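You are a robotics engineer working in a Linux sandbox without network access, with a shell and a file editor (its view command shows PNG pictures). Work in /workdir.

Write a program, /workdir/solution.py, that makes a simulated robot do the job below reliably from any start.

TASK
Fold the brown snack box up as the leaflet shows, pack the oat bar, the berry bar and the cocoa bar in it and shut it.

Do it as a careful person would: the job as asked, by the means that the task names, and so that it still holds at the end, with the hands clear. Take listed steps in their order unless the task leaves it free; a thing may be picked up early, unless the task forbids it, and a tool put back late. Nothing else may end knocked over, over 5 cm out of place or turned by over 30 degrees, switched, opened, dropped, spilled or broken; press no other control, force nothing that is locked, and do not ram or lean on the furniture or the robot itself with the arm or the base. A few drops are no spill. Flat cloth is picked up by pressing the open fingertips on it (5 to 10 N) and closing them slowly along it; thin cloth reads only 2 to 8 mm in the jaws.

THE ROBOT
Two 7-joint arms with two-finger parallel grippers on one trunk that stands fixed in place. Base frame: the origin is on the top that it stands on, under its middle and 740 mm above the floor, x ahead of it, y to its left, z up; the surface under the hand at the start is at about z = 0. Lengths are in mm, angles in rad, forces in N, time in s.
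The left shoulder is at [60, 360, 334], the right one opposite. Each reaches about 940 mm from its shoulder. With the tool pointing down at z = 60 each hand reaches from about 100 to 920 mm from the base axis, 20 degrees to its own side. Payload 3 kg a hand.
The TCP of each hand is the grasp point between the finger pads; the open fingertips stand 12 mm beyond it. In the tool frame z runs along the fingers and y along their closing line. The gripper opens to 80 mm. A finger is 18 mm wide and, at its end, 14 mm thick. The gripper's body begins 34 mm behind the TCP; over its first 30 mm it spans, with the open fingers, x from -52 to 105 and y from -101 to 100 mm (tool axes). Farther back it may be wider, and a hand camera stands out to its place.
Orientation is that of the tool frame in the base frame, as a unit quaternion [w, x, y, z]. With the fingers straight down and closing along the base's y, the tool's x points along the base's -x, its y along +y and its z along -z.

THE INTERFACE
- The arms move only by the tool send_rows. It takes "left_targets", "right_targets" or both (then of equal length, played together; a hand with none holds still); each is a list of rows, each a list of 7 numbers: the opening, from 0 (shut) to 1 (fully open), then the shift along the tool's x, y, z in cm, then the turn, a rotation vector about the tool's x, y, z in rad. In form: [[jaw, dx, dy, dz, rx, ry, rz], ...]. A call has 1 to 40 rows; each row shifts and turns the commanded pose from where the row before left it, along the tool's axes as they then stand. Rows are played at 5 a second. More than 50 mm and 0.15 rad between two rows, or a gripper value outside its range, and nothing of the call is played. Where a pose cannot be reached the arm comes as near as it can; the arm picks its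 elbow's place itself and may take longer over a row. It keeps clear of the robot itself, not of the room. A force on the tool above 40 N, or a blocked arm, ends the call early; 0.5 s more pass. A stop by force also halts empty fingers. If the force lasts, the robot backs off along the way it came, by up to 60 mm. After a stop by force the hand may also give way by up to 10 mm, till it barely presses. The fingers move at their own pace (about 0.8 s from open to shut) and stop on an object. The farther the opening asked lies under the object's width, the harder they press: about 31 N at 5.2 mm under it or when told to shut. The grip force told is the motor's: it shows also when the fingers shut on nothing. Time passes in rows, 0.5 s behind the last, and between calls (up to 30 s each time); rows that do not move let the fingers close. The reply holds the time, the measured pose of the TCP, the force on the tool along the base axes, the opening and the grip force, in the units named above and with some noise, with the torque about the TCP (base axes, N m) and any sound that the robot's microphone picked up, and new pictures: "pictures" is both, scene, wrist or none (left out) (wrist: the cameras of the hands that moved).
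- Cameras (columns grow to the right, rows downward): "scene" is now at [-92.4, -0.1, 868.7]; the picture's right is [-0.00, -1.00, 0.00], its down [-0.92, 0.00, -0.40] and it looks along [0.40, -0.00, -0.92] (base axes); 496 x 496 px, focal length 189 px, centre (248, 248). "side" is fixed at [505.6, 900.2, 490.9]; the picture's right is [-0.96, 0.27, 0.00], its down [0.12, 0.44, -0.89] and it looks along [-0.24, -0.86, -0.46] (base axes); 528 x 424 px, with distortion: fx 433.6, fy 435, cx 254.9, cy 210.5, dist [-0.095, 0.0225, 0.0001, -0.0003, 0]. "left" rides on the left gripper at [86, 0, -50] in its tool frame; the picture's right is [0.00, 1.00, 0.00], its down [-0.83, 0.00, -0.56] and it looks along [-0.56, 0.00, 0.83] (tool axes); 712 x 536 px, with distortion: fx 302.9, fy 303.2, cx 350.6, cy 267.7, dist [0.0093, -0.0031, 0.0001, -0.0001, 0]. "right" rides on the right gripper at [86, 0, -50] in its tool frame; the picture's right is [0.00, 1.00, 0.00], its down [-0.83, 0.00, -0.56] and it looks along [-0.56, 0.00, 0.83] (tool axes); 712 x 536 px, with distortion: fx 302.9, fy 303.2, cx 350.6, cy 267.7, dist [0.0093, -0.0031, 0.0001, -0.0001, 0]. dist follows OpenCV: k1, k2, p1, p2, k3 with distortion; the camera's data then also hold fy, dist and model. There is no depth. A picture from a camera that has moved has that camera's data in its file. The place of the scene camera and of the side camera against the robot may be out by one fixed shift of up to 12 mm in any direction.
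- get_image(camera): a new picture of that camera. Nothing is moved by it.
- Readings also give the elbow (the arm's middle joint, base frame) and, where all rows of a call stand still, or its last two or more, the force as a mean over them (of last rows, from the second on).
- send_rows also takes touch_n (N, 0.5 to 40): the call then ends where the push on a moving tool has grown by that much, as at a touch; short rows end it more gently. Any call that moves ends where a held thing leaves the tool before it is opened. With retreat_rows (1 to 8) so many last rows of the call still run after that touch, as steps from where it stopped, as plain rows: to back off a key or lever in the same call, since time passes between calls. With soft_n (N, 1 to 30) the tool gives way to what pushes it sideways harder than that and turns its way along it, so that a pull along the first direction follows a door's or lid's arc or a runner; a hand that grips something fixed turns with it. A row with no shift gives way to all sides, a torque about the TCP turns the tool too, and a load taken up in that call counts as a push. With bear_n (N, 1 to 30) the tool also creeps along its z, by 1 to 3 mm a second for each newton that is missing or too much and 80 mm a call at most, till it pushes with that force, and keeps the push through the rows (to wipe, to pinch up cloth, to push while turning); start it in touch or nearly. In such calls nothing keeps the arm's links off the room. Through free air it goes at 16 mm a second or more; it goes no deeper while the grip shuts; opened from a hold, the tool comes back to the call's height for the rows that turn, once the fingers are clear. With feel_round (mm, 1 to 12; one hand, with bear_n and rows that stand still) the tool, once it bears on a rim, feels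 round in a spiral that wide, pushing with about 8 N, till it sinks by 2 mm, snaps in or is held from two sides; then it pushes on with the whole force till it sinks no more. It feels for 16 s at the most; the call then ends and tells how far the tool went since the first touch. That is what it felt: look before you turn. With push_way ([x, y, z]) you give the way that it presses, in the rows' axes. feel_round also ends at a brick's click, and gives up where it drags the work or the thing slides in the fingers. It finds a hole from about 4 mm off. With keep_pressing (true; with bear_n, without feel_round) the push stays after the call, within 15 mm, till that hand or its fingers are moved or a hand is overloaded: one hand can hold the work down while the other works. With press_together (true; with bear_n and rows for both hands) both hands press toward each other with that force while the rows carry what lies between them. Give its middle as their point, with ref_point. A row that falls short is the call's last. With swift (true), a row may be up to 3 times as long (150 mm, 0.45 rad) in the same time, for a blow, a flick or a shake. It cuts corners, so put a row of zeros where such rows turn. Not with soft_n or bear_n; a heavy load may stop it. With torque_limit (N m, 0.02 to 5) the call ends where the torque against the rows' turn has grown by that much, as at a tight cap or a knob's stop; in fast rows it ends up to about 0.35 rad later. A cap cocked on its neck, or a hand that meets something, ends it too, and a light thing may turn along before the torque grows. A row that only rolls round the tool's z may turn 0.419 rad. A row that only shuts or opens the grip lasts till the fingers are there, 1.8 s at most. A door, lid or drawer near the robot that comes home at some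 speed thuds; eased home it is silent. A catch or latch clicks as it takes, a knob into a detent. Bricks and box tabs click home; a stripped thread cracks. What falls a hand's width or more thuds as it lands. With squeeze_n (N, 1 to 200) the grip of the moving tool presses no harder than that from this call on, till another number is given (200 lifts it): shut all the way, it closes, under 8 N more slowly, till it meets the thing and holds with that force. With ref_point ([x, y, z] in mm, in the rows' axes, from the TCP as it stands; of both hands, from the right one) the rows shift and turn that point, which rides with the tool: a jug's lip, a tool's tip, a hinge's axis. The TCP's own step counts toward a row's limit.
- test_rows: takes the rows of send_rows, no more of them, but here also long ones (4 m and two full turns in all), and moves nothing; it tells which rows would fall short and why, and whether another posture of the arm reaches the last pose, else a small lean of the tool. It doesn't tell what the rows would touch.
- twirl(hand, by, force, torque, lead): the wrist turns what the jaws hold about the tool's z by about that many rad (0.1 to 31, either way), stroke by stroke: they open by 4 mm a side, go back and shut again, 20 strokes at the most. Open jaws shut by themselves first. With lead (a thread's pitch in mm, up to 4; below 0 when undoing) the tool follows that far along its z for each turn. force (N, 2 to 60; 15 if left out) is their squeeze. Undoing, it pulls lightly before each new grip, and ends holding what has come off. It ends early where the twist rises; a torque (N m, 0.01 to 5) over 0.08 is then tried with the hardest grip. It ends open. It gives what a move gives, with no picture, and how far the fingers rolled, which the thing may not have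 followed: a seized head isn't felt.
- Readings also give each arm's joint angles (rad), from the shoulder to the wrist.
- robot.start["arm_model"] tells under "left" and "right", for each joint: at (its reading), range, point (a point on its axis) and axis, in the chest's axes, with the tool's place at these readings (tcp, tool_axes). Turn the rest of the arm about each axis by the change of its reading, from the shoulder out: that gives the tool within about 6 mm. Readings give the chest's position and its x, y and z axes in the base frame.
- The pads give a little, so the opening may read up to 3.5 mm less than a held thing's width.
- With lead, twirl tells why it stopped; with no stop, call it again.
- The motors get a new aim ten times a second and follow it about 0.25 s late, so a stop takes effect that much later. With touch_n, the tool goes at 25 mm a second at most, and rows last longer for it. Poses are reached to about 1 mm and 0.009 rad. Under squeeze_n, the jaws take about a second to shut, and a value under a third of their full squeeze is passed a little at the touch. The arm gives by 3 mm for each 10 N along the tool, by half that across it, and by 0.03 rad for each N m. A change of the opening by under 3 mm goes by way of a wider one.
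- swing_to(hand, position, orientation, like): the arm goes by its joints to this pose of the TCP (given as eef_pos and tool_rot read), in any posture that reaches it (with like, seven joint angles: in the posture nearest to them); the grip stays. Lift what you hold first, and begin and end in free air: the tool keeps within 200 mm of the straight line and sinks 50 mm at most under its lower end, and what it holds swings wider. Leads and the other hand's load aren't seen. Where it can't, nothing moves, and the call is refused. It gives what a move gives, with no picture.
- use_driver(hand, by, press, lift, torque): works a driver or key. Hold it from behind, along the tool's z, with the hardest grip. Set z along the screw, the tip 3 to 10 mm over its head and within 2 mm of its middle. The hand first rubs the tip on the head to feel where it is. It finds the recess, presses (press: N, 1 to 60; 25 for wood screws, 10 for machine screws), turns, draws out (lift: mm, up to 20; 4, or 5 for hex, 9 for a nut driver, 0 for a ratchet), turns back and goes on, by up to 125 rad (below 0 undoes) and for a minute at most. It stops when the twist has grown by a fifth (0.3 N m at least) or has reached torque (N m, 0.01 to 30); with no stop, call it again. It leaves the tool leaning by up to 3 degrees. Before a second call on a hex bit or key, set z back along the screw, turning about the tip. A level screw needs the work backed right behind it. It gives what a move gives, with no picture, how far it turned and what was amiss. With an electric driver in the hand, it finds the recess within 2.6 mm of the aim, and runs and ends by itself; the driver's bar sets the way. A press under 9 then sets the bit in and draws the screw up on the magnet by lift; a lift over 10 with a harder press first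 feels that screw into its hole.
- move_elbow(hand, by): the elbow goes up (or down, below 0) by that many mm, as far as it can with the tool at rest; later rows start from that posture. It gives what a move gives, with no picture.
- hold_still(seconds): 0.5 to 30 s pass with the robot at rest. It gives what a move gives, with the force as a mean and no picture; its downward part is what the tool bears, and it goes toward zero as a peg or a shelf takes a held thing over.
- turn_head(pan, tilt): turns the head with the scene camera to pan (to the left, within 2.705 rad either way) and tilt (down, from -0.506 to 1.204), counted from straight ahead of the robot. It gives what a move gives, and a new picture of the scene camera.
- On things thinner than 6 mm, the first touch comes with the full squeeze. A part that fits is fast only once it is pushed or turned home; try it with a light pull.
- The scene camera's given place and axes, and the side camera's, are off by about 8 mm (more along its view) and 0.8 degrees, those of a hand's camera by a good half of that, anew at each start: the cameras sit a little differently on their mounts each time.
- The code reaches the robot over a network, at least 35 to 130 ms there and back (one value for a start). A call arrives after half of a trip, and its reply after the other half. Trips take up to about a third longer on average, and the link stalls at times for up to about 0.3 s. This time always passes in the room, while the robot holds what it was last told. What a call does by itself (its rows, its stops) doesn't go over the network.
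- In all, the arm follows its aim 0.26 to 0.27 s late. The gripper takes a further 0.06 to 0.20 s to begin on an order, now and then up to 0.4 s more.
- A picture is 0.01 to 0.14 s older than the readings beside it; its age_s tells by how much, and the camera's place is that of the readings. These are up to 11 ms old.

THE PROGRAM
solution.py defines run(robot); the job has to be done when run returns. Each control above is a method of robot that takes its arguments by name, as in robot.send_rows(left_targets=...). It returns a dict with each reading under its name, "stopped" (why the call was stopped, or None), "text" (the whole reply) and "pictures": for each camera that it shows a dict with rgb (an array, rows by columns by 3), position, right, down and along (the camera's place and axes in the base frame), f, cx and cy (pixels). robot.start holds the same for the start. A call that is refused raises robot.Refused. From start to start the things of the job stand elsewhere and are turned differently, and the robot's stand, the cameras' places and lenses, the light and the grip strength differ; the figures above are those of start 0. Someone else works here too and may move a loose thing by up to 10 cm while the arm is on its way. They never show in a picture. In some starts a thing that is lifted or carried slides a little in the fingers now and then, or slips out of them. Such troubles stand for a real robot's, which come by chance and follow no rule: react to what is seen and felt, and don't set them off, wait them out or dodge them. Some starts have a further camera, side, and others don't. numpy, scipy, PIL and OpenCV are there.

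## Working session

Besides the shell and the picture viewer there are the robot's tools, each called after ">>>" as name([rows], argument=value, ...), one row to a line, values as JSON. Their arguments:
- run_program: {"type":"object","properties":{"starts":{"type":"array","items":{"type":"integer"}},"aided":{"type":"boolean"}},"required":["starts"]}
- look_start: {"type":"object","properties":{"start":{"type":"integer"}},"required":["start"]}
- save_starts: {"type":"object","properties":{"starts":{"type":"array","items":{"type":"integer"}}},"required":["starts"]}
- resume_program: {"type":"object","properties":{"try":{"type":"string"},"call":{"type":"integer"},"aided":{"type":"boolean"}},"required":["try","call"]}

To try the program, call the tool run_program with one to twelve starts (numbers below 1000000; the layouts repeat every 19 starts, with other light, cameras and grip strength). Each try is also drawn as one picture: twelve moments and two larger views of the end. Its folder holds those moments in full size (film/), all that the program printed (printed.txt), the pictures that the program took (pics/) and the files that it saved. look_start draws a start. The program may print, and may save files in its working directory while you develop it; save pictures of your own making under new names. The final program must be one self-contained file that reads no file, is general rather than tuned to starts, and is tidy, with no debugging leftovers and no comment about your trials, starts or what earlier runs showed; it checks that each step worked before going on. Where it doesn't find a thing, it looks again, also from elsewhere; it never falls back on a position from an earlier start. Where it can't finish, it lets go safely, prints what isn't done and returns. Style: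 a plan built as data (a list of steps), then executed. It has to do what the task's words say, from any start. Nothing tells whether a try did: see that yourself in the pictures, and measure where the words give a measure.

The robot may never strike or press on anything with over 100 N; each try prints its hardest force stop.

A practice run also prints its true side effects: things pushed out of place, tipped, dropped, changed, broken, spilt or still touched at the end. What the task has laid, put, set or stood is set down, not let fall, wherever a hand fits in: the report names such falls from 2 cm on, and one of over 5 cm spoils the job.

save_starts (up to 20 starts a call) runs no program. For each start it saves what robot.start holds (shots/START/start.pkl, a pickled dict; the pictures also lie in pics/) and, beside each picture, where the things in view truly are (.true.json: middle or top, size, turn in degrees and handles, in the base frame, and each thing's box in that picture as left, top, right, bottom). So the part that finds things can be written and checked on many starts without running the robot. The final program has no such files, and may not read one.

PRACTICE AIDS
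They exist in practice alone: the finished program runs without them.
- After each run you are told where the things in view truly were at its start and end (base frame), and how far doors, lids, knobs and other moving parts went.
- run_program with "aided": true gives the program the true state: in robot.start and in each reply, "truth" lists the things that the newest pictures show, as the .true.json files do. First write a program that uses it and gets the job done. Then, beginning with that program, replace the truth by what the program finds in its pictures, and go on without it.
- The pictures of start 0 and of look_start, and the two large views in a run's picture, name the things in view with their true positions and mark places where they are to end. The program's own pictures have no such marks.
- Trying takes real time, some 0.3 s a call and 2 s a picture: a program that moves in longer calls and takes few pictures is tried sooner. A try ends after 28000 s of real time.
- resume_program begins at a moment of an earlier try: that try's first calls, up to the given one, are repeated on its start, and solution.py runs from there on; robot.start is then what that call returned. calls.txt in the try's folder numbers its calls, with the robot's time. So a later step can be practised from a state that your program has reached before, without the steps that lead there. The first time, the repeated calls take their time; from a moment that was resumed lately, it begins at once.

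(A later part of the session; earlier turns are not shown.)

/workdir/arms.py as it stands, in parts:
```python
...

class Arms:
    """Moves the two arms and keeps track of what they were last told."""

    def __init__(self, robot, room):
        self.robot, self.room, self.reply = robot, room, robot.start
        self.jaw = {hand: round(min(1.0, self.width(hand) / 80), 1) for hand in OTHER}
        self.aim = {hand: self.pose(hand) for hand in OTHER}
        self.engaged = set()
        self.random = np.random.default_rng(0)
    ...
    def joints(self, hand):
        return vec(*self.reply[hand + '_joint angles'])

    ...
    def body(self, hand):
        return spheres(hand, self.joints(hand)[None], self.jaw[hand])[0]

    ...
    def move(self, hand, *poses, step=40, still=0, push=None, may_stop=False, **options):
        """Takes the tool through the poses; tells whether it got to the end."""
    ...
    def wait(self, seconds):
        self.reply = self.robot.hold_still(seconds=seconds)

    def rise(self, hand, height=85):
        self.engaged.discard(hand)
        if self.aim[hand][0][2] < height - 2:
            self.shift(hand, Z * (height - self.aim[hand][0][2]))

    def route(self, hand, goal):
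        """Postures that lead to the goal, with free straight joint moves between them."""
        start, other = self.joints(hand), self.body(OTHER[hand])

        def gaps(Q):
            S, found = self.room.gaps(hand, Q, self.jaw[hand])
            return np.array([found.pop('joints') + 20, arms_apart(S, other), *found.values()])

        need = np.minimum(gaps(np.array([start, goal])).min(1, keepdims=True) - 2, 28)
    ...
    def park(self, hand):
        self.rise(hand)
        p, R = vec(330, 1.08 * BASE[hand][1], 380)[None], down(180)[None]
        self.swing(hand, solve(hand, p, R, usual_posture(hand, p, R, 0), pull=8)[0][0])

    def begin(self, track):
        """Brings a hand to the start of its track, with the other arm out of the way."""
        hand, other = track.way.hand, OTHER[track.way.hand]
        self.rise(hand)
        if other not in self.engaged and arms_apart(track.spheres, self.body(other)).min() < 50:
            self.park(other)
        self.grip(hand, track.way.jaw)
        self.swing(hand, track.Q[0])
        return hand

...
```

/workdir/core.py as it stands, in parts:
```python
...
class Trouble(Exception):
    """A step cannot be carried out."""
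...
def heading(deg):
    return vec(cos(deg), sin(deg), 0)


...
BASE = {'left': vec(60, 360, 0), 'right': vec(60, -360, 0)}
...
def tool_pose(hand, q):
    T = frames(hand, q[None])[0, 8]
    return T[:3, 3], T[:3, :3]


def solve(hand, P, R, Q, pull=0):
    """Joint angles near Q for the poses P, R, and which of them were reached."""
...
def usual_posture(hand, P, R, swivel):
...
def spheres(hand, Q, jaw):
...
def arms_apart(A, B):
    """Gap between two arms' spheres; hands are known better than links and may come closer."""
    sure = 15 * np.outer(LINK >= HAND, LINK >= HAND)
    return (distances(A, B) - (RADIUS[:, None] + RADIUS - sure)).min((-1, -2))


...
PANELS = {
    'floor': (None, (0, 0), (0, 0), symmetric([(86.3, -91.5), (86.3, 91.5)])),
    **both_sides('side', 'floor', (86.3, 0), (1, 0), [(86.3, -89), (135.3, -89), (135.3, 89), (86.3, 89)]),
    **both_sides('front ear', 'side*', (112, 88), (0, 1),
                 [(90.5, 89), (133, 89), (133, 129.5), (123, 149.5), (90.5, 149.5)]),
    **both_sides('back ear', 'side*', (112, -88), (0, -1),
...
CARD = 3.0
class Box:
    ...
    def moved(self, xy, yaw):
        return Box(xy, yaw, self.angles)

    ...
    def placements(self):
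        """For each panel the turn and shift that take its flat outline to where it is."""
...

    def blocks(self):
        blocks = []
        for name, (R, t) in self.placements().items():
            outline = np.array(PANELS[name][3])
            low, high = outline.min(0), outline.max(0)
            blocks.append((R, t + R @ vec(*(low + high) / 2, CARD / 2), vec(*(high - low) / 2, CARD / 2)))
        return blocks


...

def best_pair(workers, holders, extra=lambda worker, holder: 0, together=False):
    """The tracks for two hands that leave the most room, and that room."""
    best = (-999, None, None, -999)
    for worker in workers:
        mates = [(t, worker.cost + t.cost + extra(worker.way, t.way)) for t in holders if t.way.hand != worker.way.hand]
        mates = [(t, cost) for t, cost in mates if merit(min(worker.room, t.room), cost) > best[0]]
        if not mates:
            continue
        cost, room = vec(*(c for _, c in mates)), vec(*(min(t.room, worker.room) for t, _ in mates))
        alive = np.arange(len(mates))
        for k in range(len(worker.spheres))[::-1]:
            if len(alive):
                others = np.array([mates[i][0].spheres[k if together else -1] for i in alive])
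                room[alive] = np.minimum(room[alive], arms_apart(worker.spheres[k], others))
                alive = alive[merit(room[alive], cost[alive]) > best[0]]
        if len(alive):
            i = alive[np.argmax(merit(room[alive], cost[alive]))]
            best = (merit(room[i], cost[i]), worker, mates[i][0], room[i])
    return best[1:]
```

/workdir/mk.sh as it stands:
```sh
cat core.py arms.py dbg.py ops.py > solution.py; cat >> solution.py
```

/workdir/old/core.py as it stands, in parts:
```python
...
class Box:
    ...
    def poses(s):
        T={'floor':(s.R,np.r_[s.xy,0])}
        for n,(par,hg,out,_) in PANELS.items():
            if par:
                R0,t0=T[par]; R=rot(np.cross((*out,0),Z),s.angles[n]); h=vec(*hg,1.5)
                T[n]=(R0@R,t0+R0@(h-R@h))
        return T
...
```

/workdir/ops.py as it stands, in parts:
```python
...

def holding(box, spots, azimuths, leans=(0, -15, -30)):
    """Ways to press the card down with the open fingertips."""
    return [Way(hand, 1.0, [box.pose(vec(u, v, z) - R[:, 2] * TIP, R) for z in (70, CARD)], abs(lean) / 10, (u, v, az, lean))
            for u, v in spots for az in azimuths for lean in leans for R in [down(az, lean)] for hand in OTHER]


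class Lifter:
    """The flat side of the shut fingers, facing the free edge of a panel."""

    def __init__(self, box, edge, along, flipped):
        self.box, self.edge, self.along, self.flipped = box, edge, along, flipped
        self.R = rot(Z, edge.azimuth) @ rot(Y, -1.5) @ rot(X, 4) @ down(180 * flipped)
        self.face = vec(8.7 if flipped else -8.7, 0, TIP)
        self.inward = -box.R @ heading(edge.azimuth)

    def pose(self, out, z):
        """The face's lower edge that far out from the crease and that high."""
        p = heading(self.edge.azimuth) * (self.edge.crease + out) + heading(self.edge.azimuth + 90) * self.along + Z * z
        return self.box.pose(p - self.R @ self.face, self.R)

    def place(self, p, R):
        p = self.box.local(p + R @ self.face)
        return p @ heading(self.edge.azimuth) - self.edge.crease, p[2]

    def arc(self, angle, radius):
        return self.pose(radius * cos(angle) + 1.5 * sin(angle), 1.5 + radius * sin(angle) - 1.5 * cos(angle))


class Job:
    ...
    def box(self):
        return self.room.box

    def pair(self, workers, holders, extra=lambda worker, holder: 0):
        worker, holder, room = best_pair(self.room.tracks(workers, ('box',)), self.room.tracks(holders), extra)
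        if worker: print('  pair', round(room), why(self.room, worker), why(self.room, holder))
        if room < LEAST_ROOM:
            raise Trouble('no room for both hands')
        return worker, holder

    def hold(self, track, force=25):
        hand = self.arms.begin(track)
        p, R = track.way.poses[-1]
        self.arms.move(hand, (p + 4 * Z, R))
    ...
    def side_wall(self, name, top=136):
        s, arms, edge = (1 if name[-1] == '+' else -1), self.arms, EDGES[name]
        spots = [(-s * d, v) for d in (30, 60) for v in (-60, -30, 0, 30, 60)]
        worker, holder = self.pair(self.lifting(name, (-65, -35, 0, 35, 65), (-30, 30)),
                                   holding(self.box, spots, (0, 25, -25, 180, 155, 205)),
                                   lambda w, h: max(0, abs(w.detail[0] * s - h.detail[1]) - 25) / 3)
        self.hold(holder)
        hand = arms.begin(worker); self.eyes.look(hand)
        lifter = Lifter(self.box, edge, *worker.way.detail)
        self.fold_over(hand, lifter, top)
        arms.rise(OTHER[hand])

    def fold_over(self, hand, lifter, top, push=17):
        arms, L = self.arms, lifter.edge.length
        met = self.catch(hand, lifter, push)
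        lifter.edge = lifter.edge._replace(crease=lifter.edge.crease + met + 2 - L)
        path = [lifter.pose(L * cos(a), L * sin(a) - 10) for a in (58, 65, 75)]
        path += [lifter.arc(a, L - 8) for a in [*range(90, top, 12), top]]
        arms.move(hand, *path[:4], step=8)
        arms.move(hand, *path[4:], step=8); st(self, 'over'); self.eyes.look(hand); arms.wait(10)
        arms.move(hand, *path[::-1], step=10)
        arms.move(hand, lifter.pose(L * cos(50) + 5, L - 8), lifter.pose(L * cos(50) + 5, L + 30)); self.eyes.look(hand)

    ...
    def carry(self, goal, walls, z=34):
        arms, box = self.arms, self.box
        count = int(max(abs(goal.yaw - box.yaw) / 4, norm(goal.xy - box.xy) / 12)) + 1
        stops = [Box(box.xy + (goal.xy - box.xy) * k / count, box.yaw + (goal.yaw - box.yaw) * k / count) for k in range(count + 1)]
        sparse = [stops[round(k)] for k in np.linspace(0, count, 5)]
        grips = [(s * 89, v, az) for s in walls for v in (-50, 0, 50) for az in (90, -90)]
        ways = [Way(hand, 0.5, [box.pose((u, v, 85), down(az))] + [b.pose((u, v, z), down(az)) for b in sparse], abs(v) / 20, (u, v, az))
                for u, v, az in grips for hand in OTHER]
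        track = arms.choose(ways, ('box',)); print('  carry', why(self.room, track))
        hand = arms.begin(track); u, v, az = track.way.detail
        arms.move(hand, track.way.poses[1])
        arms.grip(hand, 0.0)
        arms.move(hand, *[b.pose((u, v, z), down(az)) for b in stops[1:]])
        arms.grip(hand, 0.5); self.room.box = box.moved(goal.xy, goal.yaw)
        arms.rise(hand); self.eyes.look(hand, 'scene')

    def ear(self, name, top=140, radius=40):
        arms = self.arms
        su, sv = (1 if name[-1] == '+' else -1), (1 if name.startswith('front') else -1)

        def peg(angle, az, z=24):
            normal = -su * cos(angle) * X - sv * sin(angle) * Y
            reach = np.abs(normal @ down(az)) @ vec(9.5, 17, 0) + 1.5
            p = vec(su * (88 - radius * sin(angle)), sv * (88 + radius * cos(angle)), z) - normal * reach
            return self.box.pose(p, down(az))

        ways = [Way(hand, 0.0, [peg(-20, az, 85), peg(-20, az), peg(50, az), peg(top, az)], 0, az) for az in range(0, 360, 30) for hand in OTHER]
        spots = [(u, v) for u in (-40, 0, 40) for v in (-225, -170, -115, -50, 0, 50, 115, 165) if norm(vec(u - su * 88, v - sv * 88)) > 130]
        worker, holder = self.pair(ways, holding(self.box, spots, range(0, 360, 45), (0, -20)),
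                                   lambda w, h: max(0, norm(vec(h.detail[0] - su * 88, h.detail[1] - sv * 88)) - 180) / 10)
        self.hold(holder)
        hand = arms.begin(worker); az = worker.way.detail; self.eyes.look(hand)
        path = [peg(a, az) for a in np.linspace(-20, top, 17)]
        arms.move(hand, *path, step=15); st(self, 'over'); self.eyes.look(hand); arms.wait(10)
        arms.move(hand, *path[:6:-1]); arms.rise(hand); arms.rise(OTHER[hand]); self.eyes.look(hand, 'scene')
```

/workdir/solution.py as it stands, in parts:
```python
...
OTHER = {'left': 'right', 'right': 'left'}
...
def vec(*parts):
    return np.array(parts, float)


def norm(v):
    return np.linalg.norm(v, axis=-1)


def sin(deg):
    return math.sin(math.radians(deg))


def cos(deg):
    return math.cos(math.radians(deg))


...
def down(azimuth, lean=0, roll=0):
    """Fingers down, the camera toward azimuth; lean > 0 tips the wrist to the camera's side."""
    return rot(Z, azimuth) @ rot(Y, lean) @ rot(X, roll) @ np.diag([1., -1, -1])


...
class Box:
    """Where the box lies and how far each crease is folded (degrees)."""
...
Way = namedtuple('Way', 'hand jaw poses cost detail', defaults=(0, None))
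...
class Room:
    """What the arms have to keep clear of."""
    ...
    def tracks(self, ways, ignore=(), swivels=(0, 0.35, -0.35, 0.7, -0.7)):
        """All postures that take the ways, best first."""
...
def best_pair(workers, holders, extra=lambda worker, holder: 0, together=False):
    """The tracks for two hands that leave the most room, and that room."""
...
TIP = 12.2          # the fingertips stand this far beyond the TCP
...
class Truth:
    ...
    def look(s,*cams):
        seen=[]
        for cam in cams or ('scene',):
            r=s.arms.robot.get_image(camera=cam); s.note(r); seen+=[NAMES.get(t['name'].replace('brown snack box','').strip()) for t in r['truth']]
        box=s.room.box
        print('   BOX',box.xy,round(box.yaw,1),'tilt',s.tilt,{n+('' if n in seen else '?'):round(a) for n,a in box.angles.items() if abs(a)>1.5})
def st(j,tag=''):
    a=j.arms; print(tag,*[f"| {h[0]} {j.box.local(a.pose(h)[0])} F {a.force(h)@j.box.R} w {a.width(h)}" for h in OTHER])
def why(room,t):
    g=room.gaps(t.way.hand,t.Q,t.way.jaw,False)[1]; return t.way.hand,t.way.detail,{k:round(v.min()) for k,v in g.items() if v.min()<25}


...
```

>>> resume_program(try="runs/041_start8", call=11, aided=true)

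```text
start 8: the program crashed; ended at 226 s after 112 calls; force stops 0; side effects: sb box back is still touched; sb box lid is still touched; picture: runs/052_start8/film.png
truly, at the start (base frame, mm): brown snack box middle [180.0, -29.0, 2.0], turned -177.0 degrees; oat bar middle [523.0, 417.0, 10.0], turned -24.0 degrees; brown snack box inside top [180.0, -30.0, 3.0], turned -177.0 degrees; berry bar middle [302.0, 453.0, 10.0], turned 119.0 degrees; cocoa bar middle [376.0, -563.0, 10.0], turned -75.0 degrees; battery pack middle [500.0, 270.0, 13.0], turned -168.0 degrees; leaflet middle [415.0, -79.0, 133.0], turned -89.0 degrees; charging chart middle [761.0, -50.0, 133.0], turned 90.0 degrees; brown snack box left back ear middle [297.0, -137.0, 2.0], turned to 0.0 degrees (shut 90.0, open 0.0); brown snack box left lid wing middle [294.0, -251.0, 2.0], turned to 0.0 degrees (shut 90.0, open 0.0); brown snack box left side middle [290.0, -22.0, 2.0], turned to 0.0 degrees (shut 90.0, open 0.0); brown snack box left front ear middle [283.0, 95.0, 2.0], turned to -0.0 degrees (shut 90.0, open 0.0)
truly, at the end (base frame, mm): brown snack box middle [277.0, -1.0, 2.0], turned 180.0 degrees; oat bar middle [523.0, 417.0, 10.0], turned -24.0 degrees; brown snack box inside top [277.0, -3.0, 3.0], turned 180.0 degrees; berry bar middle [302.0, 453.0, 10.0], turned 119.0 degrees; cocoa bar middle [376.0, -563.0, 10.0], turned -75.0 degrees; brown snack box back wall middle [277.0, -116.0, 2.0], turned to -0.0 degrees (shut 90.0, open 0.0); brown snack box lid middle [277.0, -226.0, 1.0], turned to 0.0 degrees (shut 90.0, open 0.0); brown snack box left back ear middle [370.0, -116.0, 24.0], turned to 0.0 degrees (shut 90.0, open 0.0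); brown snack box right back ear middle [186.0, -115.0, 25.0], turned to -0.1 degrees (shut 90.0, open 0.0); brown snack box left lid wing middle [377.0, -230.0, 2.0], turned to 0.1 degrees (shut 90.0, open 0.0); brown snack box right lid wing middle [176.0, -229.0, 2.0], turned to 0.1 degrees (shut 90.0, open 0.0); brown snack box lid flap middle [276.0, -332.0, 2.0], turned to 0.1 degrees (shut 90.0, open 0.0); brown snack box left side middle [370.0, -1.0, 24.0], turned to 74.5 degrees (shut 90.0, open 0.0); brown snack box right side middle [186.0, -1.0, 25.0], turned to 79.3 degrees (shut 90.0, open 0.0); leaflet middle [522.0, -201.0, 133.0], turned -92.0 degrees; brown snack box left front ear middle [343.0, 92.0, 32.0], turned to 80.5 degrees (shut 90.0, open 0.0)
truly, parts that move: brown snack box left back ear turns from 90 (shut) to 0 (open) degrees: 0 at the start, 0 to 0.1 on the way, 0 at the end; brown snack box left lid wing turns from 90 (shut) to 0 (open) degrees: 0 at the start, 0 to 0.1 on the way, 0.1 at the end; brown snack box left side turns from 90 (shut) to 0 (open) degrees: 0 at the start, 0 to 133.2 on the way, 74.5 at the end; brown snack box left front ear turns from 90 (shut) to 0 (open) degrees: -0 at the start, -0 to 139.6 on the way, 80.5 at the end; brown snack box right side turns from 90 (shut) to 0 (open) degrees: 0 at the start, 0 to 134.1 on the way, 79.3 at the end; brown snack box back wall turns from 90 (shut) to 0 (open) degrees: -0 at the start, -0 to 0.2 on the way, -0 at the end; brown snack box front wall turns from 90 (shut) to 0 (open) degrees: -0 at the start, -0 to 0.1 on the way, 0 at the end; brown snack box wall top turns from 90 (shut) to 0 (open) degrees: -0 at the start, -0 to 0.1 on the way, 0.1 at the end
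3.9] 0.7 tilt 0 {'side+': 8}
 edge 42.1 2.0 [14.8 -3.5  2.6] up [29.7 28.2] [11.1 -4.1  3.7]
over | l [-61.7  60.3  16.8] F [-7.6  1.8 25.8] w 79.8 | r [68.6  1.  44.8] F [4.5 0.9 1.4] w 0.0
   BOX [209.3  -4. ] 0.9 tilt 0 {'side+': 133}
   BOX [209.6  -4. ] 0.8 tilt 0 {'side+': 79}
  carry ('left', (89, 0, 90), {})
   BOX [207.4 -42.2] -89.9 tilt 0 {'side+': 79}
  pair 21 ('left', (-65, 0), {}) ('right', (60, 60, 0, 0), {'joints': 21})
   BOX [207.4 -41.8] -89.9 tilt 0 {'side+': 79}
 edge 47.3 1.1 [-15.6   2.3   6.9] up [41.2 23.5] [-12.3   0.4   1.5]
   BOX [207.4 -42.6] -89.7 tilt 0 {'side+': 79, 'side-': 7}
 edge 46.7 1.0 [-16.4   2.7   7.5] up [36.1 26.2] [-10.8   3.6   1.8]
over | l [-68.2  65.8  44.6] F [-3.3  0.6  1.7] w 0.1 | r [58.3 61.2 14.9] F [ 6.7 -2.8 25.3] w 79.4
   BOX [207.4 -42.6] -89.7 tilt 0 {'side+': 79, 'side-': 134}
   BOX [207.4 -42.3] -89.6 tilt 0 {'side+': 79, 'side-': 79}
  carry ('right', (-89, 50, 90), {})
   BOX [277.2   0.4] 0.1 tilt 0 {'side+': 78, 'side-': 79}
  pair 32 ('left', 60, {'box': 17}) ('right', (-40, -50, 180, 0), {})
   BOX [277.4   0.7] 0.2 tilt 0 {'side+': 78, 'side-': 79}
over | l [47.8 71.3 24.9] F [ 0.4  0.2 -0.3] w 0.1 | r [-42.3 -51.2  15. ] F [ -5.5 -10.   26. ] w 79.8
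   BOX [276.4  -1.5] -0.3 tilt 0 {'side+': 78, 'side-': 79, 'front ear+': 140}
   BOX [277.4  -0.5] -0.3 tilt 0 {'side+': 74, 'side-': 79, 'front ear+': 80}
  pair 38 ('right', 0, {'box': 19}) ('left', (0, -170, 180, -20), {})
Traceback (most recent call last):
  File "solution.py", line 734, in run
    for n in ('front ear+','front ear-','back ear+','back ear-'): j.ear(n)
                                                                  ~~~~~^^^
  File "solution.py", line 723, in ear
    hand = arms.begin(worker); az = worker.way.detail; self.eyes.look(hand)
  File "solution.py", line 497, in begin
    self.swing(hand, track.Q[0])
    ~~~~~~~~~~^^^^^^^^^^^^^^^^^^
  File "solution.py", line 477, in swing
    for q in self.route(hand, goal):
             ~~~~~~~~~~^^^^^^^^^^^^
  File "solution.py", line 472, in route
    raise Trouble(f'no free way for the {hand} arm')
<run_path>.Trouble: no free way for the right arm
real 401 {'get_image': [19, 24.8], 'send_rows': [72, 211.1], 'swing_to': [18, 58.6], 'hold_still': [3, 44.9]}
```

```bash
cd /workdir; ls -la --time-style=full-iso runs/025_start*/printed.txt runs/024_start4/printed.txt runs/025_start*/solution.py; tail -qn1 runs/025_start*/calls.txt; tail -32 runs/052_start8/calls.txt | tr '\n' ';'
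python3 - <<'E'
s=open('core.py').read()
s=s.replace("""        alive = np.arange(len(mates))
        for k in range(len(worker.spheres))[::-1]:
            if len(alive):
                others = np.array([mates[i][0].spheres[k if together else -1] for i in alive])
""","""        alive = np.arange(len(mates))
        for k, held in [(k, -1) for k in range(len(worker.spheres))[::-1]] + [(0, 0)]:
            if len(alive):
                others = np.array([mates[i][0].spheres[held] for i in alive])
""").replace(", together=False","")
s=s.replace("""        mates = [(t, worker.cost + t.cost + extra(worker.way, t.way)) for t in holders if t.way.hand != worker.way.hand]
""","""        side, y = np.sign(BASE[worker.way.hand][1]), worker.way.poses[0][0][1]
        mates = [(t, worker.cost + t.cost + extra(worker.way, t.way) + max(0, side * (t.way.poses[0][0][1] - y) - 60) / 4)
                 for t in holders if t.way.hand != worker.way.hand]
""")
s=s.replace('''    def blocks(self):''','''    def outline(self):
        return np.vstack([np.c_[PANELS[name][3], np.zeros(len(PANELS[name][3]))] @ R.T + t
                          for name, (R, t) in self.placements().items()])

    def blocks(self):''')
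open('core.py','w').write(s)
s=open('ops.py').read()
s=s.replace("""        sparse = [""","""        for b in stops[1:]: b.xy[0] -= max(0, box.moved(b.xy, b.yaw).outline()[:, 0].max() - 410)
        sparse = [""")
s=s.replace("""        return worker, holder

    def hold(self, track, force=25):
        hand = self.arms.begin(track)
""","""        self.arms.begin(worker); self.arms.engaged.add(worker.way.hand)
        self.hold(holder); self.arms.engaged.discard(worker.way.hand)
        return worker.way.hand, worker.way.detail

    def hold(self, track, force=25):
        hand = self.arms.begin(track)
""")
s=s.replace("worker, holder = self.pair(self.lifting","hand, detail = self.pair(self.lifting").replace("""        self.hold(holder)
        hand = arms.begin(worker); self.eyes.look(hand)
        lifter = Lifter(self.box, edge, *worker.way.detail)""","""        self.eyes.look(hand)
        lifter = Lifter(self.box, edge, *detail)""")
s=s.replace("worker, holder = self.pair(ways","hand, az = self.pair(ways").replace("""        self.hold(holder)
        hand = arms.begin(worker); az = worker.way.detail; self.eyes.look(hand)
""","").replace("top=140, radius=40","top=140, wait=10, radius=40").replace("self.eyes.look(hand); arms.wait(10)\n        arms.move(hand, *path[:6","self.eyes.look(hand); arms.wait(wait)\n        arms.move(hand, *path[:6")
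open('ops.py','w').write(s)
s=open('arms.py').read()
s=s.replace("""        self.rise(hand)
        if other not in self.engaged and arms_apart(track.spheres, self.body(other)).min() < 50:
            self.park(other)
""","""        self.rise(hand)
        if other not in self.engaged and arms_apart(track.spheres, self.body(other)).min() < 40:
            self.park(other)
""")
open('arms.py','w').write(s)
E
sh mk.sh <<'E'
def run(robot):
    j=Job(robot); j.eyes.look('scene','left','right')
    j.ear('front ear-',150,2); j.ear('back ear+',150,10); j.ear('back ear-',160,0.5)
E
```

```text
-rw-r--r-- 1 agent agent 5916 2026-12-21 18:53:28.794931110 +0000 runs/024_start4/printed.txt
-rw-r--r-- 1 agent agent 1834 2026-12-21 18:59:49.822944242 +0000 runs/025_start10/printed.txt
-rw-r--r-- 1 agent agent 5631 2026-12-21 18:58:39.319350833 +0000 runs/025_start10/solution.py
-rw-r--r-- 1 agent agent  529 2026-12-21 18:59:22.206943290 +0000 runs/025_start14/printed.txt
-rw-r--r-- 1 agent agent 5631 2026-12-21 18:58:38.952133998 +0000 runs/025_start14/solution.py
-rw-r--r-- 1 agent agent  513 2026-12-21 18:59:21.034943249 +0000 runs/025_start7/printed.txt
-rw-r--r-- 1 agent agent 5631 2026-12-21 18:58:38.438536153 +0000 runs/025_start7/solution.py
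51 72.7 s get_image
23 38.9 s get_image
23 39.0 s get_image
92 162.2 s send_rows;93 163.8 s send_rows;94 164.8 s send_rows;95 164.8 s get_image;96 164.9 s get_image;97 170.4 s send_rows;98 171.7 s swing_to;99 178.2 s swing_to;100 179.1 s send_rows;101 180.9 s send_rows;102 181.7 s send_rows;103 183.1 s send_rows;104 185.7 s swing_to;105 185.8 s get_image;106 190.6 s send_rows;107 190.6 s get_image;108 201.2 s hold_still;109 203.8 s send_rows;110 204.8 s send_rows;111 205.8 s send_rows;112 205.8 s get_image;113 205.9 s get_image;114 210.5 s send_rows;115 213.1 s swing_to;116 214.6 s send_rows;117 215.9 s swing_to;118 220.0 s swing_to;119 221.0 s send_rows;120 222.8 s send_rows;121 223.6 s send_rows;122 224.9 s send_rows;123 226.3 s send_rows;
```

>>> resume_program(try="runs/052_start8", call=113, aided=true)

```text
start 8: the program crashed; ended at 235 s after 16 calls; force stops 2, the hardest at 48 N; side effects: sb box right front ear is still touched; picture: runs/053_start8/film.png
truly, at the start (base frame, mm): brown snack box middle [180.0, -29.0, 2.0], turned -177.0 degrees; oat bar middle [523.0, 417.0, 10.0], turned -24.0 degrees; brown snack box inside top [180.0, -30.0, 3.0], turned -177.0 degrees; berry bar middle [302.0, 453.0, 10.0], turned 119.0 degrees; cocoa bar middle [376.0, -563.0, 10.0], turned -75.0 degrees; battery pack middle [500.0, 270.0, 13.0], turned -168.0 degrees; leaflet middle [415.0, -79.0, 133.0], turned -89.0 degrees; charging chart middle [761.0, -50.0, 133.0], turned 90.0 degrees; brown snack box left back ear middle [297.0, -137.0, 2.0], turned to 0.0 degrees (shut 90.0, open 0.0); brown snack box left lid wing middle [294.0, -251.0, 2.0], turned to 0.0 degrees (shut 90.0, open 0.0); brown snack box left side middle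 [290.0, -22.0, 2.0], turned to 0.0 degrees (shut 90.0, open 0.0); brown snack box left front ear middle [283.0, 95.0, 2.0], turned to -0.0 degrees (shut 90.0, open 0.0)
truly, at the end (base frame, mm): brown snack box middle [318.0, -54.0, 2.0], turned -168.0 degrees; oat bar middle [523.0, 417.0, 10.0], turned -24.0 degrees; brown snack box inside top [318.0, -55.0, 3.0], turned -168.0 degrees; berry bar middle [302.0, 453.0, 10.0], turned 119.0 degrees; cocoa bar middle [376.0, -563.0, 10.0], turned -75.0 degrees; brown snack box right front ear middle [221.0, 42.0, 26.0], turned to 27.7 degrees (shut 90.0, open 0.0); brown snack box inner wall middle [282.0, 111.0, 2.0], turned to 0.4 degrees (shut 90.0, open 0.0); brown snack box wall top middle [288.0, 85.0, 2.0], turned to 0.5 degrees (shut 90.0, open 0.0); brown snack box front wall middle [293.0, 59.0, 2.0], turned to 0.2 degrees (shut 90.0, open 0.0); brown snack box left front ear middle [367.0, 72.0, 28.0], turned to 35.5 degrees (shut 90.0, open 0.0); brown snack box right side middle [232.0, -73.0, 25.0], turned to 86.7 degrees (shut 90.0, open 0.0); brown snack box left side middle [407.0, -34.0, 25.0], turned to 78.0 degrees (shut 90.0, open 0.0); battery pack middle [500.0, 270.0, 13.0], turned -168.0 degrees; brown snack box right back ear middle [257.0, -185.0, 25.0], turned to 0.0 degrees (shut 90.0, open 0.0); brown snack box back wall middle [342.0, -166.0, 2.0], turned to -0.3 degrees (shut 90.0, open 0.0); brown snack box left back ear middle [432.0, -146.0, 25.0], turned to -0.0 degrees (shut 90.0, open 0.0)
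truly, parts that move: brown snack box left back ear turns from 90 (shut) to 0 (open) degrees: 0 at the start, 0 to 0.1 on the way, -0 at the end; brown snack box left lid wing turns from 90 (shut) to 0 (open) degrees: 0 at the start, 0 to 0 on the way, 0 at the end; brown snack box left side turns from 90 (shut) to 0 (open) degrees: 0 at the start, 0 to 133.5 on the way, 78 at the end; brown snack box left front ear turns from 90 (shut) to 0 (open) degrees: -0 at the start, -0 to 49.6 on the way, 35.5 at the end; brown snack box right side turns from 90 (shut) to 0 (open) degrees: 0 at the start, 0 to 133.2 on the way, 86.7 at the end; brown snack box back wall turns from 90 (shut) to 0 (open) degrees: -0 at the start, -0.3 to 1.7 on the way, -0.3 at the end; brown snack box front wall turns from 90 (shut) to 0 (open) degrees: -0 at the start, -8 to 0.2 on the way, 0.2 at the end; brown snack box wall top turns from 90 (shut) to 0 (open) degrees: -0 at the start, -0 to 4.8 on the way, 0.5 at the end
   BOX [259.5 -27.4] -0.2 tilt 0 {'side+': 79, 'side-': 79, 'front ear+': 36}
  pair 9 ('right', 180, {'mast': 10, 'box': 22}) ('left', (40, 165, 225, -20), {'box': 17})
over | l [ 51.8 166.4  15.9] F [10.9 -9.5 24.5] w 80.0 | r [-55.1  70.4  29.3] F [-10.   19.9   6.3] w 0.0
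   BOX [309. -52.] 14.0 tilt 2 {'side+': 79, 'side-': 100, 'front ear+': 35, 'front ear-': 44, 'front': -8, 'top': 5, 'inner': 2, 'back': 2}
   > stopped in row 9 (right hand): the force on the tool passed its limit at 48 N (the readings are from after the stop) (ha
Traceback (most recent call last):
  File "solution.py", line 735, in run
    j.ear('front ear-',150,2); j.ear('back ear+',150,10); j.ear('back ear-',160,0.5)
    ~~~~~^^^^^^^^^^^^^^^^^^^^
  File "solution.py", line 732, in ear
    arms.move(hand, *path[:6:-1]); arms.rise(hand); arms.rise(OTHER[hand]); self.eyes.look(hand, 'scene')
    ~~~~~~~~~^^^^^^^^^^^^^^^^^^^^
  File "solution.py", line 424, in move
    raise Trouble(f'the {hand} hand was stopped: {stopped}')
<run_path>.Trouble: the right hand was stopped: stopped in row 9 (right hand): the force on the tool passed its limit at 48 N (the readings are from after the stop) (hand on the other arm); the commanded pose is now the measured one
real 361 {'get_image': [4, 8.7], 'swing_to': [3, 11.3], 'send_rows': [8, 26.9], 'hold_still': [1, 4.3]}
```

```bash
cd /workdir; python3 -c "import mujoco; print(mujoco.__version__)" 2>&1 | tail -1; python3 - <<'E'
s=open('ops.py').read()
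a=s.index('    def ear(')
s=s[:a]+'''    def ear_ways(self, name, top, radius=40):
        su, sv = (1 if name[-1] == '+' else -1), (1 if name.startswith('front') else -1)

        def peg(angle, R, z=16):
            normal = -su * cos(angle) * X - sv * sin(angle) * Y
            reach = np.abs(normal @ R) @ vec(9.5, 16, 0) + 1.5
            p = vec(su * (88 - radius * sin(angle)), sv * (88 + radius * cos(angle)), z + TIP) - normal * reach
            return self.box.pose(p, R)

        ways = [Way(hand, 0.0, [peg(-20, R, 70), peg(-20, R), peg(50, R), peg(top, R)], abs(lean) / 3, (az, lean))
                for az in range(0, 360, 30) for lean in (0, 12, -12) for R in [down(az, lean)] for hand in OTHER]
        spots = [(u, v) for u in (-40, 0, 40) for v in (-170, -115, -50, 0, 50, 115, 165) if 130 < norm(vec(u - su * 88, v - sv * 88)) < 280]
        return (ways, holding(self.box, spots, range(0, 360, 45), (0, -20)),
                lambda w, h: max(0, norm(vec(h.detail[0] - su * 88, h.detail[1] - sv * 88)) - 180) / 10), peg

    def ear(self, name, top=140, wait=10):
        arms = self.arms
        options, peg = self.ear_ways(name, top)
        hand, detail = self.pair(*options)
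        path = [peg(a, down(*detail)) for a in np.linspace(-20, top, 13)]
        arms.move(hand, *path, step=25); st(self, 'over'); self.eyes.look(hand); arms.wait(wait)
        arms.move(hand, *path[:4:-2]); arms.rise(hand); arms.rise(OTHER[hand]); self.eyes.look(hand)
'''
open('ops.py','w').write(s)
E
sh mk.sh <<'E'
E
cat > s4.py <<'E'
from solution import *
j=Job.__new__(Job); j.room=Room(); j.room.easel=(vec(512,-50),0)
for x,y,yaw in ((280,0,0),(280,-30,0),(280,30,0),(265,0,-15)):
  print(x,y,yaw)
  for n in ('front ear+','front ear-','back ear+','back ear-'):
    j.room.box=Box((x,y),yaw,{'side+':79,'side-':79}); t=time.time()
    (W,H,ex),_=j.ear_ways(n,150); w,h,r=best_pair(j.room.tracks(W,('box',)),j.room.tracks(H),ex)
    print('  ',n,round(r),why(j.room,w),why(j.room,h),round(time.time()-t,1))
E
OMP_NUM_THREADS=1 python3 s4.py
```

```text
3.10.0
280 0 0
   front ear+ 18 ('left', (180, 12), {'box': 21, 'easel': 18}) ('right', (0, -115, 225, 0), {'joints': 20}) 3.0
   front ear- 25 ('right', (210, 12), {'box': 19}) ('left', (40, 165, 270, -20), {}) 6.6
   back ear+ 18 ('right', (180, 12), {'box': 21, 'easel': 18}) ('left', (0, 115, 135, 0), {'joints': 20}) 2.8
   back ear- 22 ('left', (150, 12), {'box': 19}) ('right', (40, -170, 90, -20), {'easel': 22}) 6.2
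280 -30 0
   front ear+ 16 ('left', (180, 12), {'box': 21, 'easel': 18}) ('right', (40, -115, 45, 0), {'box': 16}) 2.8
   front ear- 19 ('right', (240, 12), {'mast': 22, 'box': 13}) ('left', (40, 165, 270, -20), {'easel': 22}) 8.1
   back ear+ 18 ('right', (180, 12), {'box': 21, 'easel': 18}) ('left', (0, 115, 135, 0), {}) 2.6
   back ear- 21 ('left', (150, 12), {'mast': 21, 'box': 19}) ('right', (40, -170, 90, -20), {'joints': 23, 'easel': 22}) 5.5
280 30 0
   front ear+ 18 ('left', (180, 12), {'box': 21, 'easel': 18}) ('right', (0, -115, 225, 0), {}) 3.3
   front ear- 24 ('right', (210, 12), {'box': 19}) ('left', (40, 165, 270, -20), {'joints': 24}) 5.7
   back ear+ 18 ('right', (180, 12), {'box': 21, 'easel': 18}) ('left', (0, 115, 0, -20), {}) 3.1
   back ear- 22 ('left', (120, 12), {'mast': 22, 'box': 13}) ('right', (40, -170, 90, -20), {'easel': 22}) 6.9
265 0 -15
   front ear+ 6 ('left', (180, 12), {'box': 21, 'easel': 6}) ('right', (-40, -50, 225, 0), {'box': 8}) 2.4
   front ear- 6 ('right', (180, 0), {}) ('left', (40, 165, 225, -20), {'box': 6, 'easel': 17}) 6.0
   back ear+ 24 ('right', (330, 0), {'box': 20, 'easel': 24}) ('left', (0, 50, 135, 0), {}) 8.1
   back ear- 19 ('right', (300, 12), {'joints': 19, 'box': 21}) ('left', (0, 115, 45, 0), {}) 4.7
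real 78 {}
```

```bash
cd /workdir; sh mk.sh <<'E'
def run(robot):
    j=Job(robot); j.eyes.look('scene','left','right')
    j.carry(Box((276,0),0),(1,-1))
    j.ear('front ear+',150,10); j.ear('front ear-',150,2); j.ear('back ear+',160,2); j.ear('back ear-',160,0.5)
    j.eyes.look('scene','left','right')
E
```

```text
(no output)
```

>>> resume_program(try="runs/052_start8", call=113, aided=true)

```text
start 8: the program crashed; ended at 287 s after 43 calls; force stops 0; side effects: none; picture: runs/054_start8/film.png
truly, at the start (base frame, mm): brown snack box middle [180.0, -29.0, 2.0], turned -177.0 degrees; oat bar middle [523.0, 417.0, 10.0], turned -24.0 degrees; brown snack box inside top [180.0, -30.0, 3.0], turned -177.0 degrees; berry bar middle [302.0, 453.0, 10.0], turned 119.0 degrees; cocoa bar middle [376.0, -563.0, 10.0], turned -75.0 degrees; battery pack middle [500.0, 270.0, 13.0], turned -168.0 degrees; leaflet middle [415.0, -79.0, 133.0], turned -89.0 degrees; charging chart middle [761.0, -50.0, 133.0], turned 90.0 degrees; brown snack box left back ear middle [297.0, -137.0, 2.0], turned to 0.0 degrees (shut 90.0, open 0.0); brown snack box left lid wing middle [294.0, -251.0, 2.0], turned to 0.0 degrees (shut 90.0, open 0.0); brown snack box left side middle [290.0, -22.0, 2.0], turned to 0.0 degrees (shut 90.0, open 0.0); brown snack box left front ear middle [283.0, 95.0, 2.0], turned to -0.0 degrees (shut 90.0, open 0.0)
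truly, at the end (base frame, mm): brown snack box middle [314.0, -16.0, 2.0], turned -168.0 degrees; oat bar middle [523.0, 417.0, 10.0], turned -24.0 degrees; brown snack box inside top [315.0, -18.0, 3.0], turned -168.0 degrees; berry bar middle [302.0, 453.0, 10.0], turned 119.0 degrees; brown snack box right front ear middle [234.0, 58.0, 30.0], turned to 86.4 degrees (shut 90.0, open 0.0); brown snack box inner wall middle [278.0, 148.0, 2.0], turned to 1.4 degrees (shut 90.0, open 0.0); brown snack box wall top middle [284.0, 123.0, 2.0], turned to -0.1 degrees (shut 90.0, open 0.0); brown snack box left front ear middle [359.0, 85.0, 32.0], turned to 87.7 degrees (shut 90.0, open 0.0); brown snack box front wall middle [290.0, 96.0, 2.0], turned to -0.0 degrees (shut 90.0, open 0.0); brown snack box right side middle [225.0, -36.0, 25.0], turned to 78.6 degrees (shut 90.0, open 0.0); brown snack box left side middle [405.0, 3.0, 24.0], turned to 73.4 degrees (shut 90.0, open 0.0); battery pack middle [500.0, 270.0, 13.0], turned -168.0 degrees; brown snack box right back ear middle [250.0, -148.0, 25.0], turned to 0.1 degrees (shut 90.0, open 0.0); brown snack box back wall middle [339.0, -129.0, 2.0], turned to -0.0 degrees (shut 90.0, open 0.0); brown snack box left back ear middle [430.0, -109.0, 24.0], turned to -0.0 degrees (shut 90.0, open 0.0); brown snack box right lid wing middle [265.0, -261.0, 2.0], turned to 0.2 degrees (shut 90.0, open 0.0)
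truly, parts that move: brown snack box left back ear turns from 90 (shut) to 0 (open) degrees: 0 at the start, 0 to 0 on the way, -0 at the end; brown snack box left lid wing turns from 90 (shut) to 0 (open) degrees: 0 at the start, 0 to 0.3 on the way, 0.3 at the end; brown snack box left side turns from 90 (shut) to 0 (open) degrees: 0 at the start, 0 to 79.1 on the way, 73.4 at the end; brown snack box left front ear turns from 90 (shut) to 0 (open) degrees: -0 at the start, -0 to 148.2 on the way, 87.7 at the end; brown snack box right side turns from 90 (shut) to 0 (open) degrees: 78.6 at the start, 74.9 to 90.1 on the way, 78.6 at the end; brown snack box inner wall turns from 90 (shut) to 0 (open) degrees: 0.1 at the start, 0.1 to 1.5 on the way, 1.4 at the end; brown snack box wall top turns from 90 (shut) to 0 (open) degrees: 0.6 at the start, -0.2 to 0.6 on the way, -0.1 at the end; brown snack box back wall turns from 90 (shut) to 0 (open) degrees: 0 at the start, -0.1 to 0 on the way, -0 at the end
   BOX [259.5 -27.4] -0.2 tilt 0 {'side+': 79, 'side-': 79, 'front ear+': 36}
  carry ('left', (-89, -50, 90), {})
   BOX [274.9  -0.4] -0.1 tilt 0 {'side+': 79, 'side-': 79, 'front ear+': 35}
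  pair 39 ('left', (90, 0), {'box': 17}) ('right', (40, -115, 0, -20), {})
   swing off [-0.1, -0.0, 0.11, 0.0, 0.01, 0.01, -0.01]
over | l [51.6 62.8 28. ] F [-0.   0.5  1.3] w 0.0 | r [  35.1 -116.5   17.2] F [-0.3 -1.5 25.9] w 79.6
   BOX [275.1  -0.4] -0.0 tilt 0 {'side+': 75, 'side-?': 79, 'front ear+': 148}
   BOX [274.6  -0.5] -0.2 tilt 0 {'side+': 73, 'side-?': 79, 'front ear+': 88}
  pair 25 ('right', (210, 12), {'box': 19}) ('left', (40, 165, 225, -20), {})
over | l [ 49.1 167.3  15.8] F [ 6.6 -1.2 27.7] w 80.3 | r [-58.6  59.8  28.9] F [1.1 1.9 2.5] w 0.1
   BOX [314.7 -16.4] 12.2 tilt 0 {'side+': 73, 'side-': 75, 'front ear+': 88, 'front ear-': 154}
   BOX [314.4 -16.4] 12.3 tilt 0 {'side+': 73, 'side-': 79, 'front ear+': 88, 'front ear-': 86}
Traceback (most recent call last):
  File "solution.py", line 741, in run
    j.ear('front ear+',150,10); j.ear('front ear-',150,2); j.ear('back ear+',160,2); j.ear('back ear-',160,0.5)
                                                           ~~~~~^^^^^^^^^^^^^^^^^^^
  File "solution.py", line 734, in ear
    hand, detail = self.pair(*options)
                   ~~~~~~~~~^^^^^^^^^^
  File "solution.py", line 619, in pair
    raise Trouble('no room for both hands')
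<run_path>.Trouble: no room for both hands
real 133 {'get_image': [9, 13.0], 'swing_to': [7, 23.6], 'send_rows': [25, 61.8], 'hold_still': [2, 18.0]}
```

```bash
cd /workdir; tail -2 runs/054_start8/calls.txt; python3 - <<'E'
s=open('ops.py').read()
a=s.index('def holding'); b=s.index('class Lifter')
s=s[:a]+'''def holding(box, spots, azimuths, leans=(0, -15, -30)):
    """Ways to press the card down with the open fingertips, both on panels that lie flat."""
    flat = {name: abs(R[2, 2]) > 0.995 for name, (R, _) in box.placements().items()}

    def on_card(u, v):
        return any(flat[name] and cv2.pointPolygonTest(np.float32(PANELS[name][3]), (u, v), False) >= 0 for name in PANELS)

    ways = []
    for u, v in spots:
        for az in azimuths:
            tips = [vec(u, v, 0) + a * heading(az) + b * heading(az + 90) for a in (-15, 15) for b in (-62, 62)]
            if all(on_card(*tip[:2]) for tip in tips):
                ways += [Way(hand, 1.0, [box.pose(vec(u, v, z) - R[:, 2] * TIP, R) for z in (70, CARD)], abs(lean) / 10, (u, v, az, lean))
                         for lean in leans for R in [down(az, lean)] for hand in OTHER]
    return ways


'''+s[b:]
s=s.replace("for u in (-40, 0, 40) for v in (-170, -115, -50, 0, 50, 115, 165) if","for u in (-50, -20, 0, 20, 50) for v in (-210, -170, -115, -50, 0, 50, 115, 145, 170) if")
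open('ops.py','w').write(s)
E
sh mk.sh <<'E'
def run(robot):
    j=Job(robot); j.eyes.look('scene','left','right')
    j.carry(Box((276,0),0),(1,-1))
    j.ear('back ear+',160,1); j.ear('back ear-',160,1)
    j.eyes.look('scene','left','right')
E
```

```text
155 287.4 s send_rows
156 287.5 s get_image
```

>>> resume_program(try="runs/054_start8", call=156, aided=true)

```text
start 8: the program crashed; ended at 298 s after 9 calls; force stops 0; side effects: none; picture: runs/055_start8/film.png
truly, at the start (base frame, mm): brown snack box middle [180.0, -29.0, 2.0], turned -177.0 degrees; oat bar middle [523.0, 417.0, 10.0], turned -24.0 degrees; brown snack box inside top [180.0, -30.0, 3.0], turned -177.0 degrees; berry bar middle [302.0, 453.0, 10.0], turned 119.0 degrees; cocoa bar middle [376.0, -563.0, 10.0], turned -75.0 degrees; battery pack middle [500.0, 270.0, 13.0], turned -168.0 degrees; leaflet middle [415.0, -79.0, 133.0], turned -89.0 degrees; charging chart middle [761.0, -50.0, 133.0], turned 90.0 degrees; brown snack box left back ear middle [297.0, -137.0, 2.0], turned to 0.0 degrees (shut 90.0, open 0.0); brown snack box left lid wing middle [294.0, -251.0, 2.0], turned to 0.0 degrees (shut 90.0, open 0.0); brown snack box left side middle [290.0, -22.0, 2.0], turned to 0.0 degrees (shut 90.0, open 0.0); brown snack box left front ear middle [283.0, 95.0, 2.0], turned to -0.0 degrees (shut 90.0, open 0.0)
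truly, at the end (base frame, mm): brown snack box middle [314.0, -16.0, 2.0], turned -168.0 degrees; oat bar middle [523.0, 417.0, 10.0], turned -24.0 degrees; brown snack box inside top [314.0, -18.0, 3.0], turned -168.0 degrees; berry bar middle [302.0, 453.0, 10.0], turned 119.0 degrees; cocoa bar middle [376.0, -563.0, 10.0], turned -75.0 degrees; brown snack box inner wall middle [278.0, 148.0, 2.0], turned to 1.1 degrees (shut 90.0, open 0.0); brown snack box wall top middle [284.0, 122.0, 2.0], turned to 0.0 degrees (shut 90.0, open 0.0); brown snack box right back ear middle [249.0, -148.0, 24.0], turned to 0.1 degrees (shut 90.0, open 0.0); brown snack box left front ear middle [359.0, 85.0, 32.0], turned to 87.5 degrees (shut 90.0, open 0.0); brown snack box right side middle [224.0, -36.0, 25.0], turned to 76.4 degrees (shut 90.0, open 0.0); brown snack box front wall middle [289.0, 96.0, 2.0], turned to -0.1 degrees (shut 90.0, open 0.0); brown snack box back wall middle [339.0, -129.0, 2.0], turned to 0.0 degrees (shut 90.0, open 0.0); brown snack box right front ear middle [232.0, 59.0, 31.0], turned to 85.2 degrees (shut 90.0, open 0.0); brown snack box left back ear middle [429.0, -109.0, 24.0], turned to -0.0 degrees (shut 90.0, open 0.0); brown snack box left side middle [405.0, 3.0, 24.0], turned to 73.5 degrees (shut 90.0, open 0.0); brown snack box right lid wing middle [265.0, -261.0, 2.0], turned to 0.2 degrees (shut 90.0, open 0.0)
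truly, parts that move: brown snack box left back ear turns from 90 (shut) to 0 (open) degrees: 0 at the start, 0 to 0 on the way, -0 at the end; brown snack box left lid wing turns from 90 (shut) to 0 (open) degrees: 0 at the start, 0 to 0.2 on the way, 0.2 at the end; brown snack box left side turns from 90 (shut) to 0 (open) degrees: 0 at the start, 0 to 79.1 on the way, 73.5 at the end; brown snack box left front ear turns from 90 (shut) to 0 (open) degrees: -0 at the start, -0 to 148.5 on the way, 87.5 at the end; brown snack box right side turns from 90 (shut) to 0 (open) degrees: 78.6 at the start, 74 to 90.1 on the way, 76.4 at the end; brown snack box inner wall turns from 90 (shut) to 0 (open) degrees: 0.1 at the start, 0.1 to 1.1 on the way, 1.1 at the end; brown snack box wall top turns from 90 (shut) to 0 (open) degrees: 0.6 at the start, 0 to 0.6 on the way, 0 at the end; brown snack box back wall turns from 90 (shut) to 0 (open) degrees: 0 at the start, 0 to 0 on the way, 0 at the end
   BOX [313.9 -16.3] 12.4 tilt 0 {'side+': 74, 'side-': 76, 'front ear+': 88, 'front ear-': 85}
  carry ('left', (-89, -50, -90), {})
Traceback (most recent call last):
  File "solution.py", line 751, in run
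    j.carry(Box((276,0),0),(1,-1))
    ~~~~~~~^^^^^^^^^^^^^^^^^^^^^^^
  File "solution.py", line 720, in carry
    hand = arms.begin(track); u, v, az = track.way.detail
  File "solution.py", line 501, in begin
    self.park(other)
    ~~~~~~~~~^^^^^^^
  File "solution.py", line 494, in park
    self.swing(hand, solve(hand, p, R, usual_posture(hand, p, R, 0), pull=8)[0][0])
    ~~~~~~~~~~^^^^^^^^^^^^^^^^^^^^^^^^^^^^^^^^^^^^^^^^^^^^^^^^^^^^^^^^^^^^^^^^^^^^^
  File "solution.py", line 486, in swing
    self.reply = self.robot.swing_to(hand=hand, position=p.tolist(), orientation=[w, x, y, z], like=q.tolist())
                 ~~~~~~~~~~~~~~~~~~~^^^^^^^^^^^^^^^^^^^^^^^^^^^^^^^^^^^^^^^^^^^^^^^^^^^^^^^^^^^^^^^^^^^^^^^^^^^
  File "solution.py", line 529, in f
    t=time.time(); r=getattr(s.r,n)(**k); T=SPENT.setdefault(n,[0,0]); T[0]+=1; T[1]=round(T[1]+time.time()-t,1)
                     ~~~~~~~~~~~~~~^^^^^
Refused: it found no way there; nothing moved
real 119 {'get_image': [3, 4.7], 'send_rows': [1, 1.0], 'swing_to': [4, 8.5]}
```

```bash
cd /workdir; python3 - <<'E'
s=open('arms.py').read()
a=s.index('    def route('); b=s.index('    def begin(')
s=s[:a]+'''    def routes(self, hand, goal, search):
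        """Lists of postures that lead to the goal by free straight joint moves, simple ones first."""
        start, other = self.joints(hand), self.body(OTHER[hand])

        def gaps(Q):
            S, found = self.room.gaps(hand, Q, self.jaw[hand])
            return np.array([found.pop('joints') + 20, arms_apart(S, other), *found.values()])

        need = np.minimum(gaps(np.array([start, goal])).min(1, keepdims=True) - 3, 28)

        def free(a, b):
            Q = np.linspace(a, b, int(np.abs(b - a).max() / 0.04) + 2)
            return (gaps(Q[len(Q) // 8::len(Q) // 4 + 1]) >= need).all() and (gaps(Q) >= need).all()

        def escapes(q):
            (p, R), side = tool_pose(hand, q), np.sign(BASE[hand][1])
            steps = np.array([(0, 0, 60), (0, 0, 130), (0, 0, 220), (60, 0, 130), (0, 100 * side, 60),
                              (60, 120 * side, 150), (80, 0, 260), (0, -50 * side, 100)])
            Q, reached = solve(hand, p + steps, np.tile(R, (len(steps), 1, 1)), np.tile(q, (len(steps), 1)))
            Q = [*Q[reached]] + [q + vec(0, -a, 0, -b, 0, a + b, 0) for a, b in ((0.3, 0), (0.35, 0.25), (0.6, 0.4))]
            return [[q]] + [[q, higher] for higher in Q if free(q, higher)]

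        if free(start, goal):
            yield [goal]
        trees = escapes(start), escapes(goal)
        joined = [a + b[::-1] for a in trees[0] for b in trees[1]][1:]
        for path in sorted(joined, key=lambda path: norm(np.diff(path, axis=0)).sum() + 0.3 * len(path)):
            if all(free(a, b) for a, b in zip(path, path[1:])):
                yield path[1:]
        for k in range(2000 if search else 0):
            mine, yours = trees[k % 2], trees[1 - k % 2]
            path = mine[self.random.integers(len(mine))]
            path = path + [path[-1] + self.random.normal(0, 0.25, 7)]
            if free(*path[-2:]):
                mine.append(path)
                mate = min(yours, key=lambda p: norm(p[-1] - path[-1]))
                if free(path[-1], mate[-1]):
                    a, b = (mate, path) if k % 2 else (path, mate)
                    yield a[1:] + b[::-1]

    def try_swing(self, hand, goal, search=False):
        if np.abs(self.joints(hand) - goal).max() < 0.02:
            return True
        routes = self.routes(hand, goal, search)
        for _ in range(8):
            route = next(routes, None)
            if route is None:
                break
            for k, q in enumerate(route):
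                p, R = tool_pose(hand, q)
                x, y, z, w = Rotation.from_matrix(R).as_quat().tolist()
                try:
                    self.reply = self.robot.swing_to(hand=hand, position=p.tolist(), orientation=[w, x, y, z],
                                                     like=q.tolist())
                except self.robot.Refused:
                    print('   refused',hand,k,len(route))
                    if k:
                        routes = self.routes(hand, goal, search)
                    break
                self.aim[hand] = self.pose(hand)
                if self.reply['stopped']:
                    raise Trouble(f'the {hand} arm was stopped: {self.reply["stopped"]}')
            else:
                return True
        return False

    def swing(self, hand, goal):
        other = OTHER[hand]
        if self.try_swing(hand, goal):
            return
        if other not in self.engaged:
            self.rise(other)
            self.try_swing(other, parked(other))
        if not self.try_swing(hand, goal, search=True):
            raise Trouble(f'no free way for the {hand} arm')

    def park(self, hand):
        self.rise(hand)
        self.swing(hand, parked(hand))

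'''+s[b:]
s=s.replace('''class Arms:''','''def parked(hand):
    p, R = vec(330, 1.05 * BASE[hand][1], 360)[None], down(180)[None]
    return solve(hand, p, R, usual_posture(hand, p, R, 0), pull=8)[0][0]


class Arms:''')
open('arms.py','w').write(s)
E
sh mk.sh <<'E'
def run(robot):
    j=Job(robot); j.eyes.look('scene','left','right')
    j.carry(Box((276,0),0),(1,-1))
    j.ear('back ear+',160,1); j.ear('back ear-',160,1)
    j.eyes.look('scene','left','right')
E
```

```text
(no output)
```

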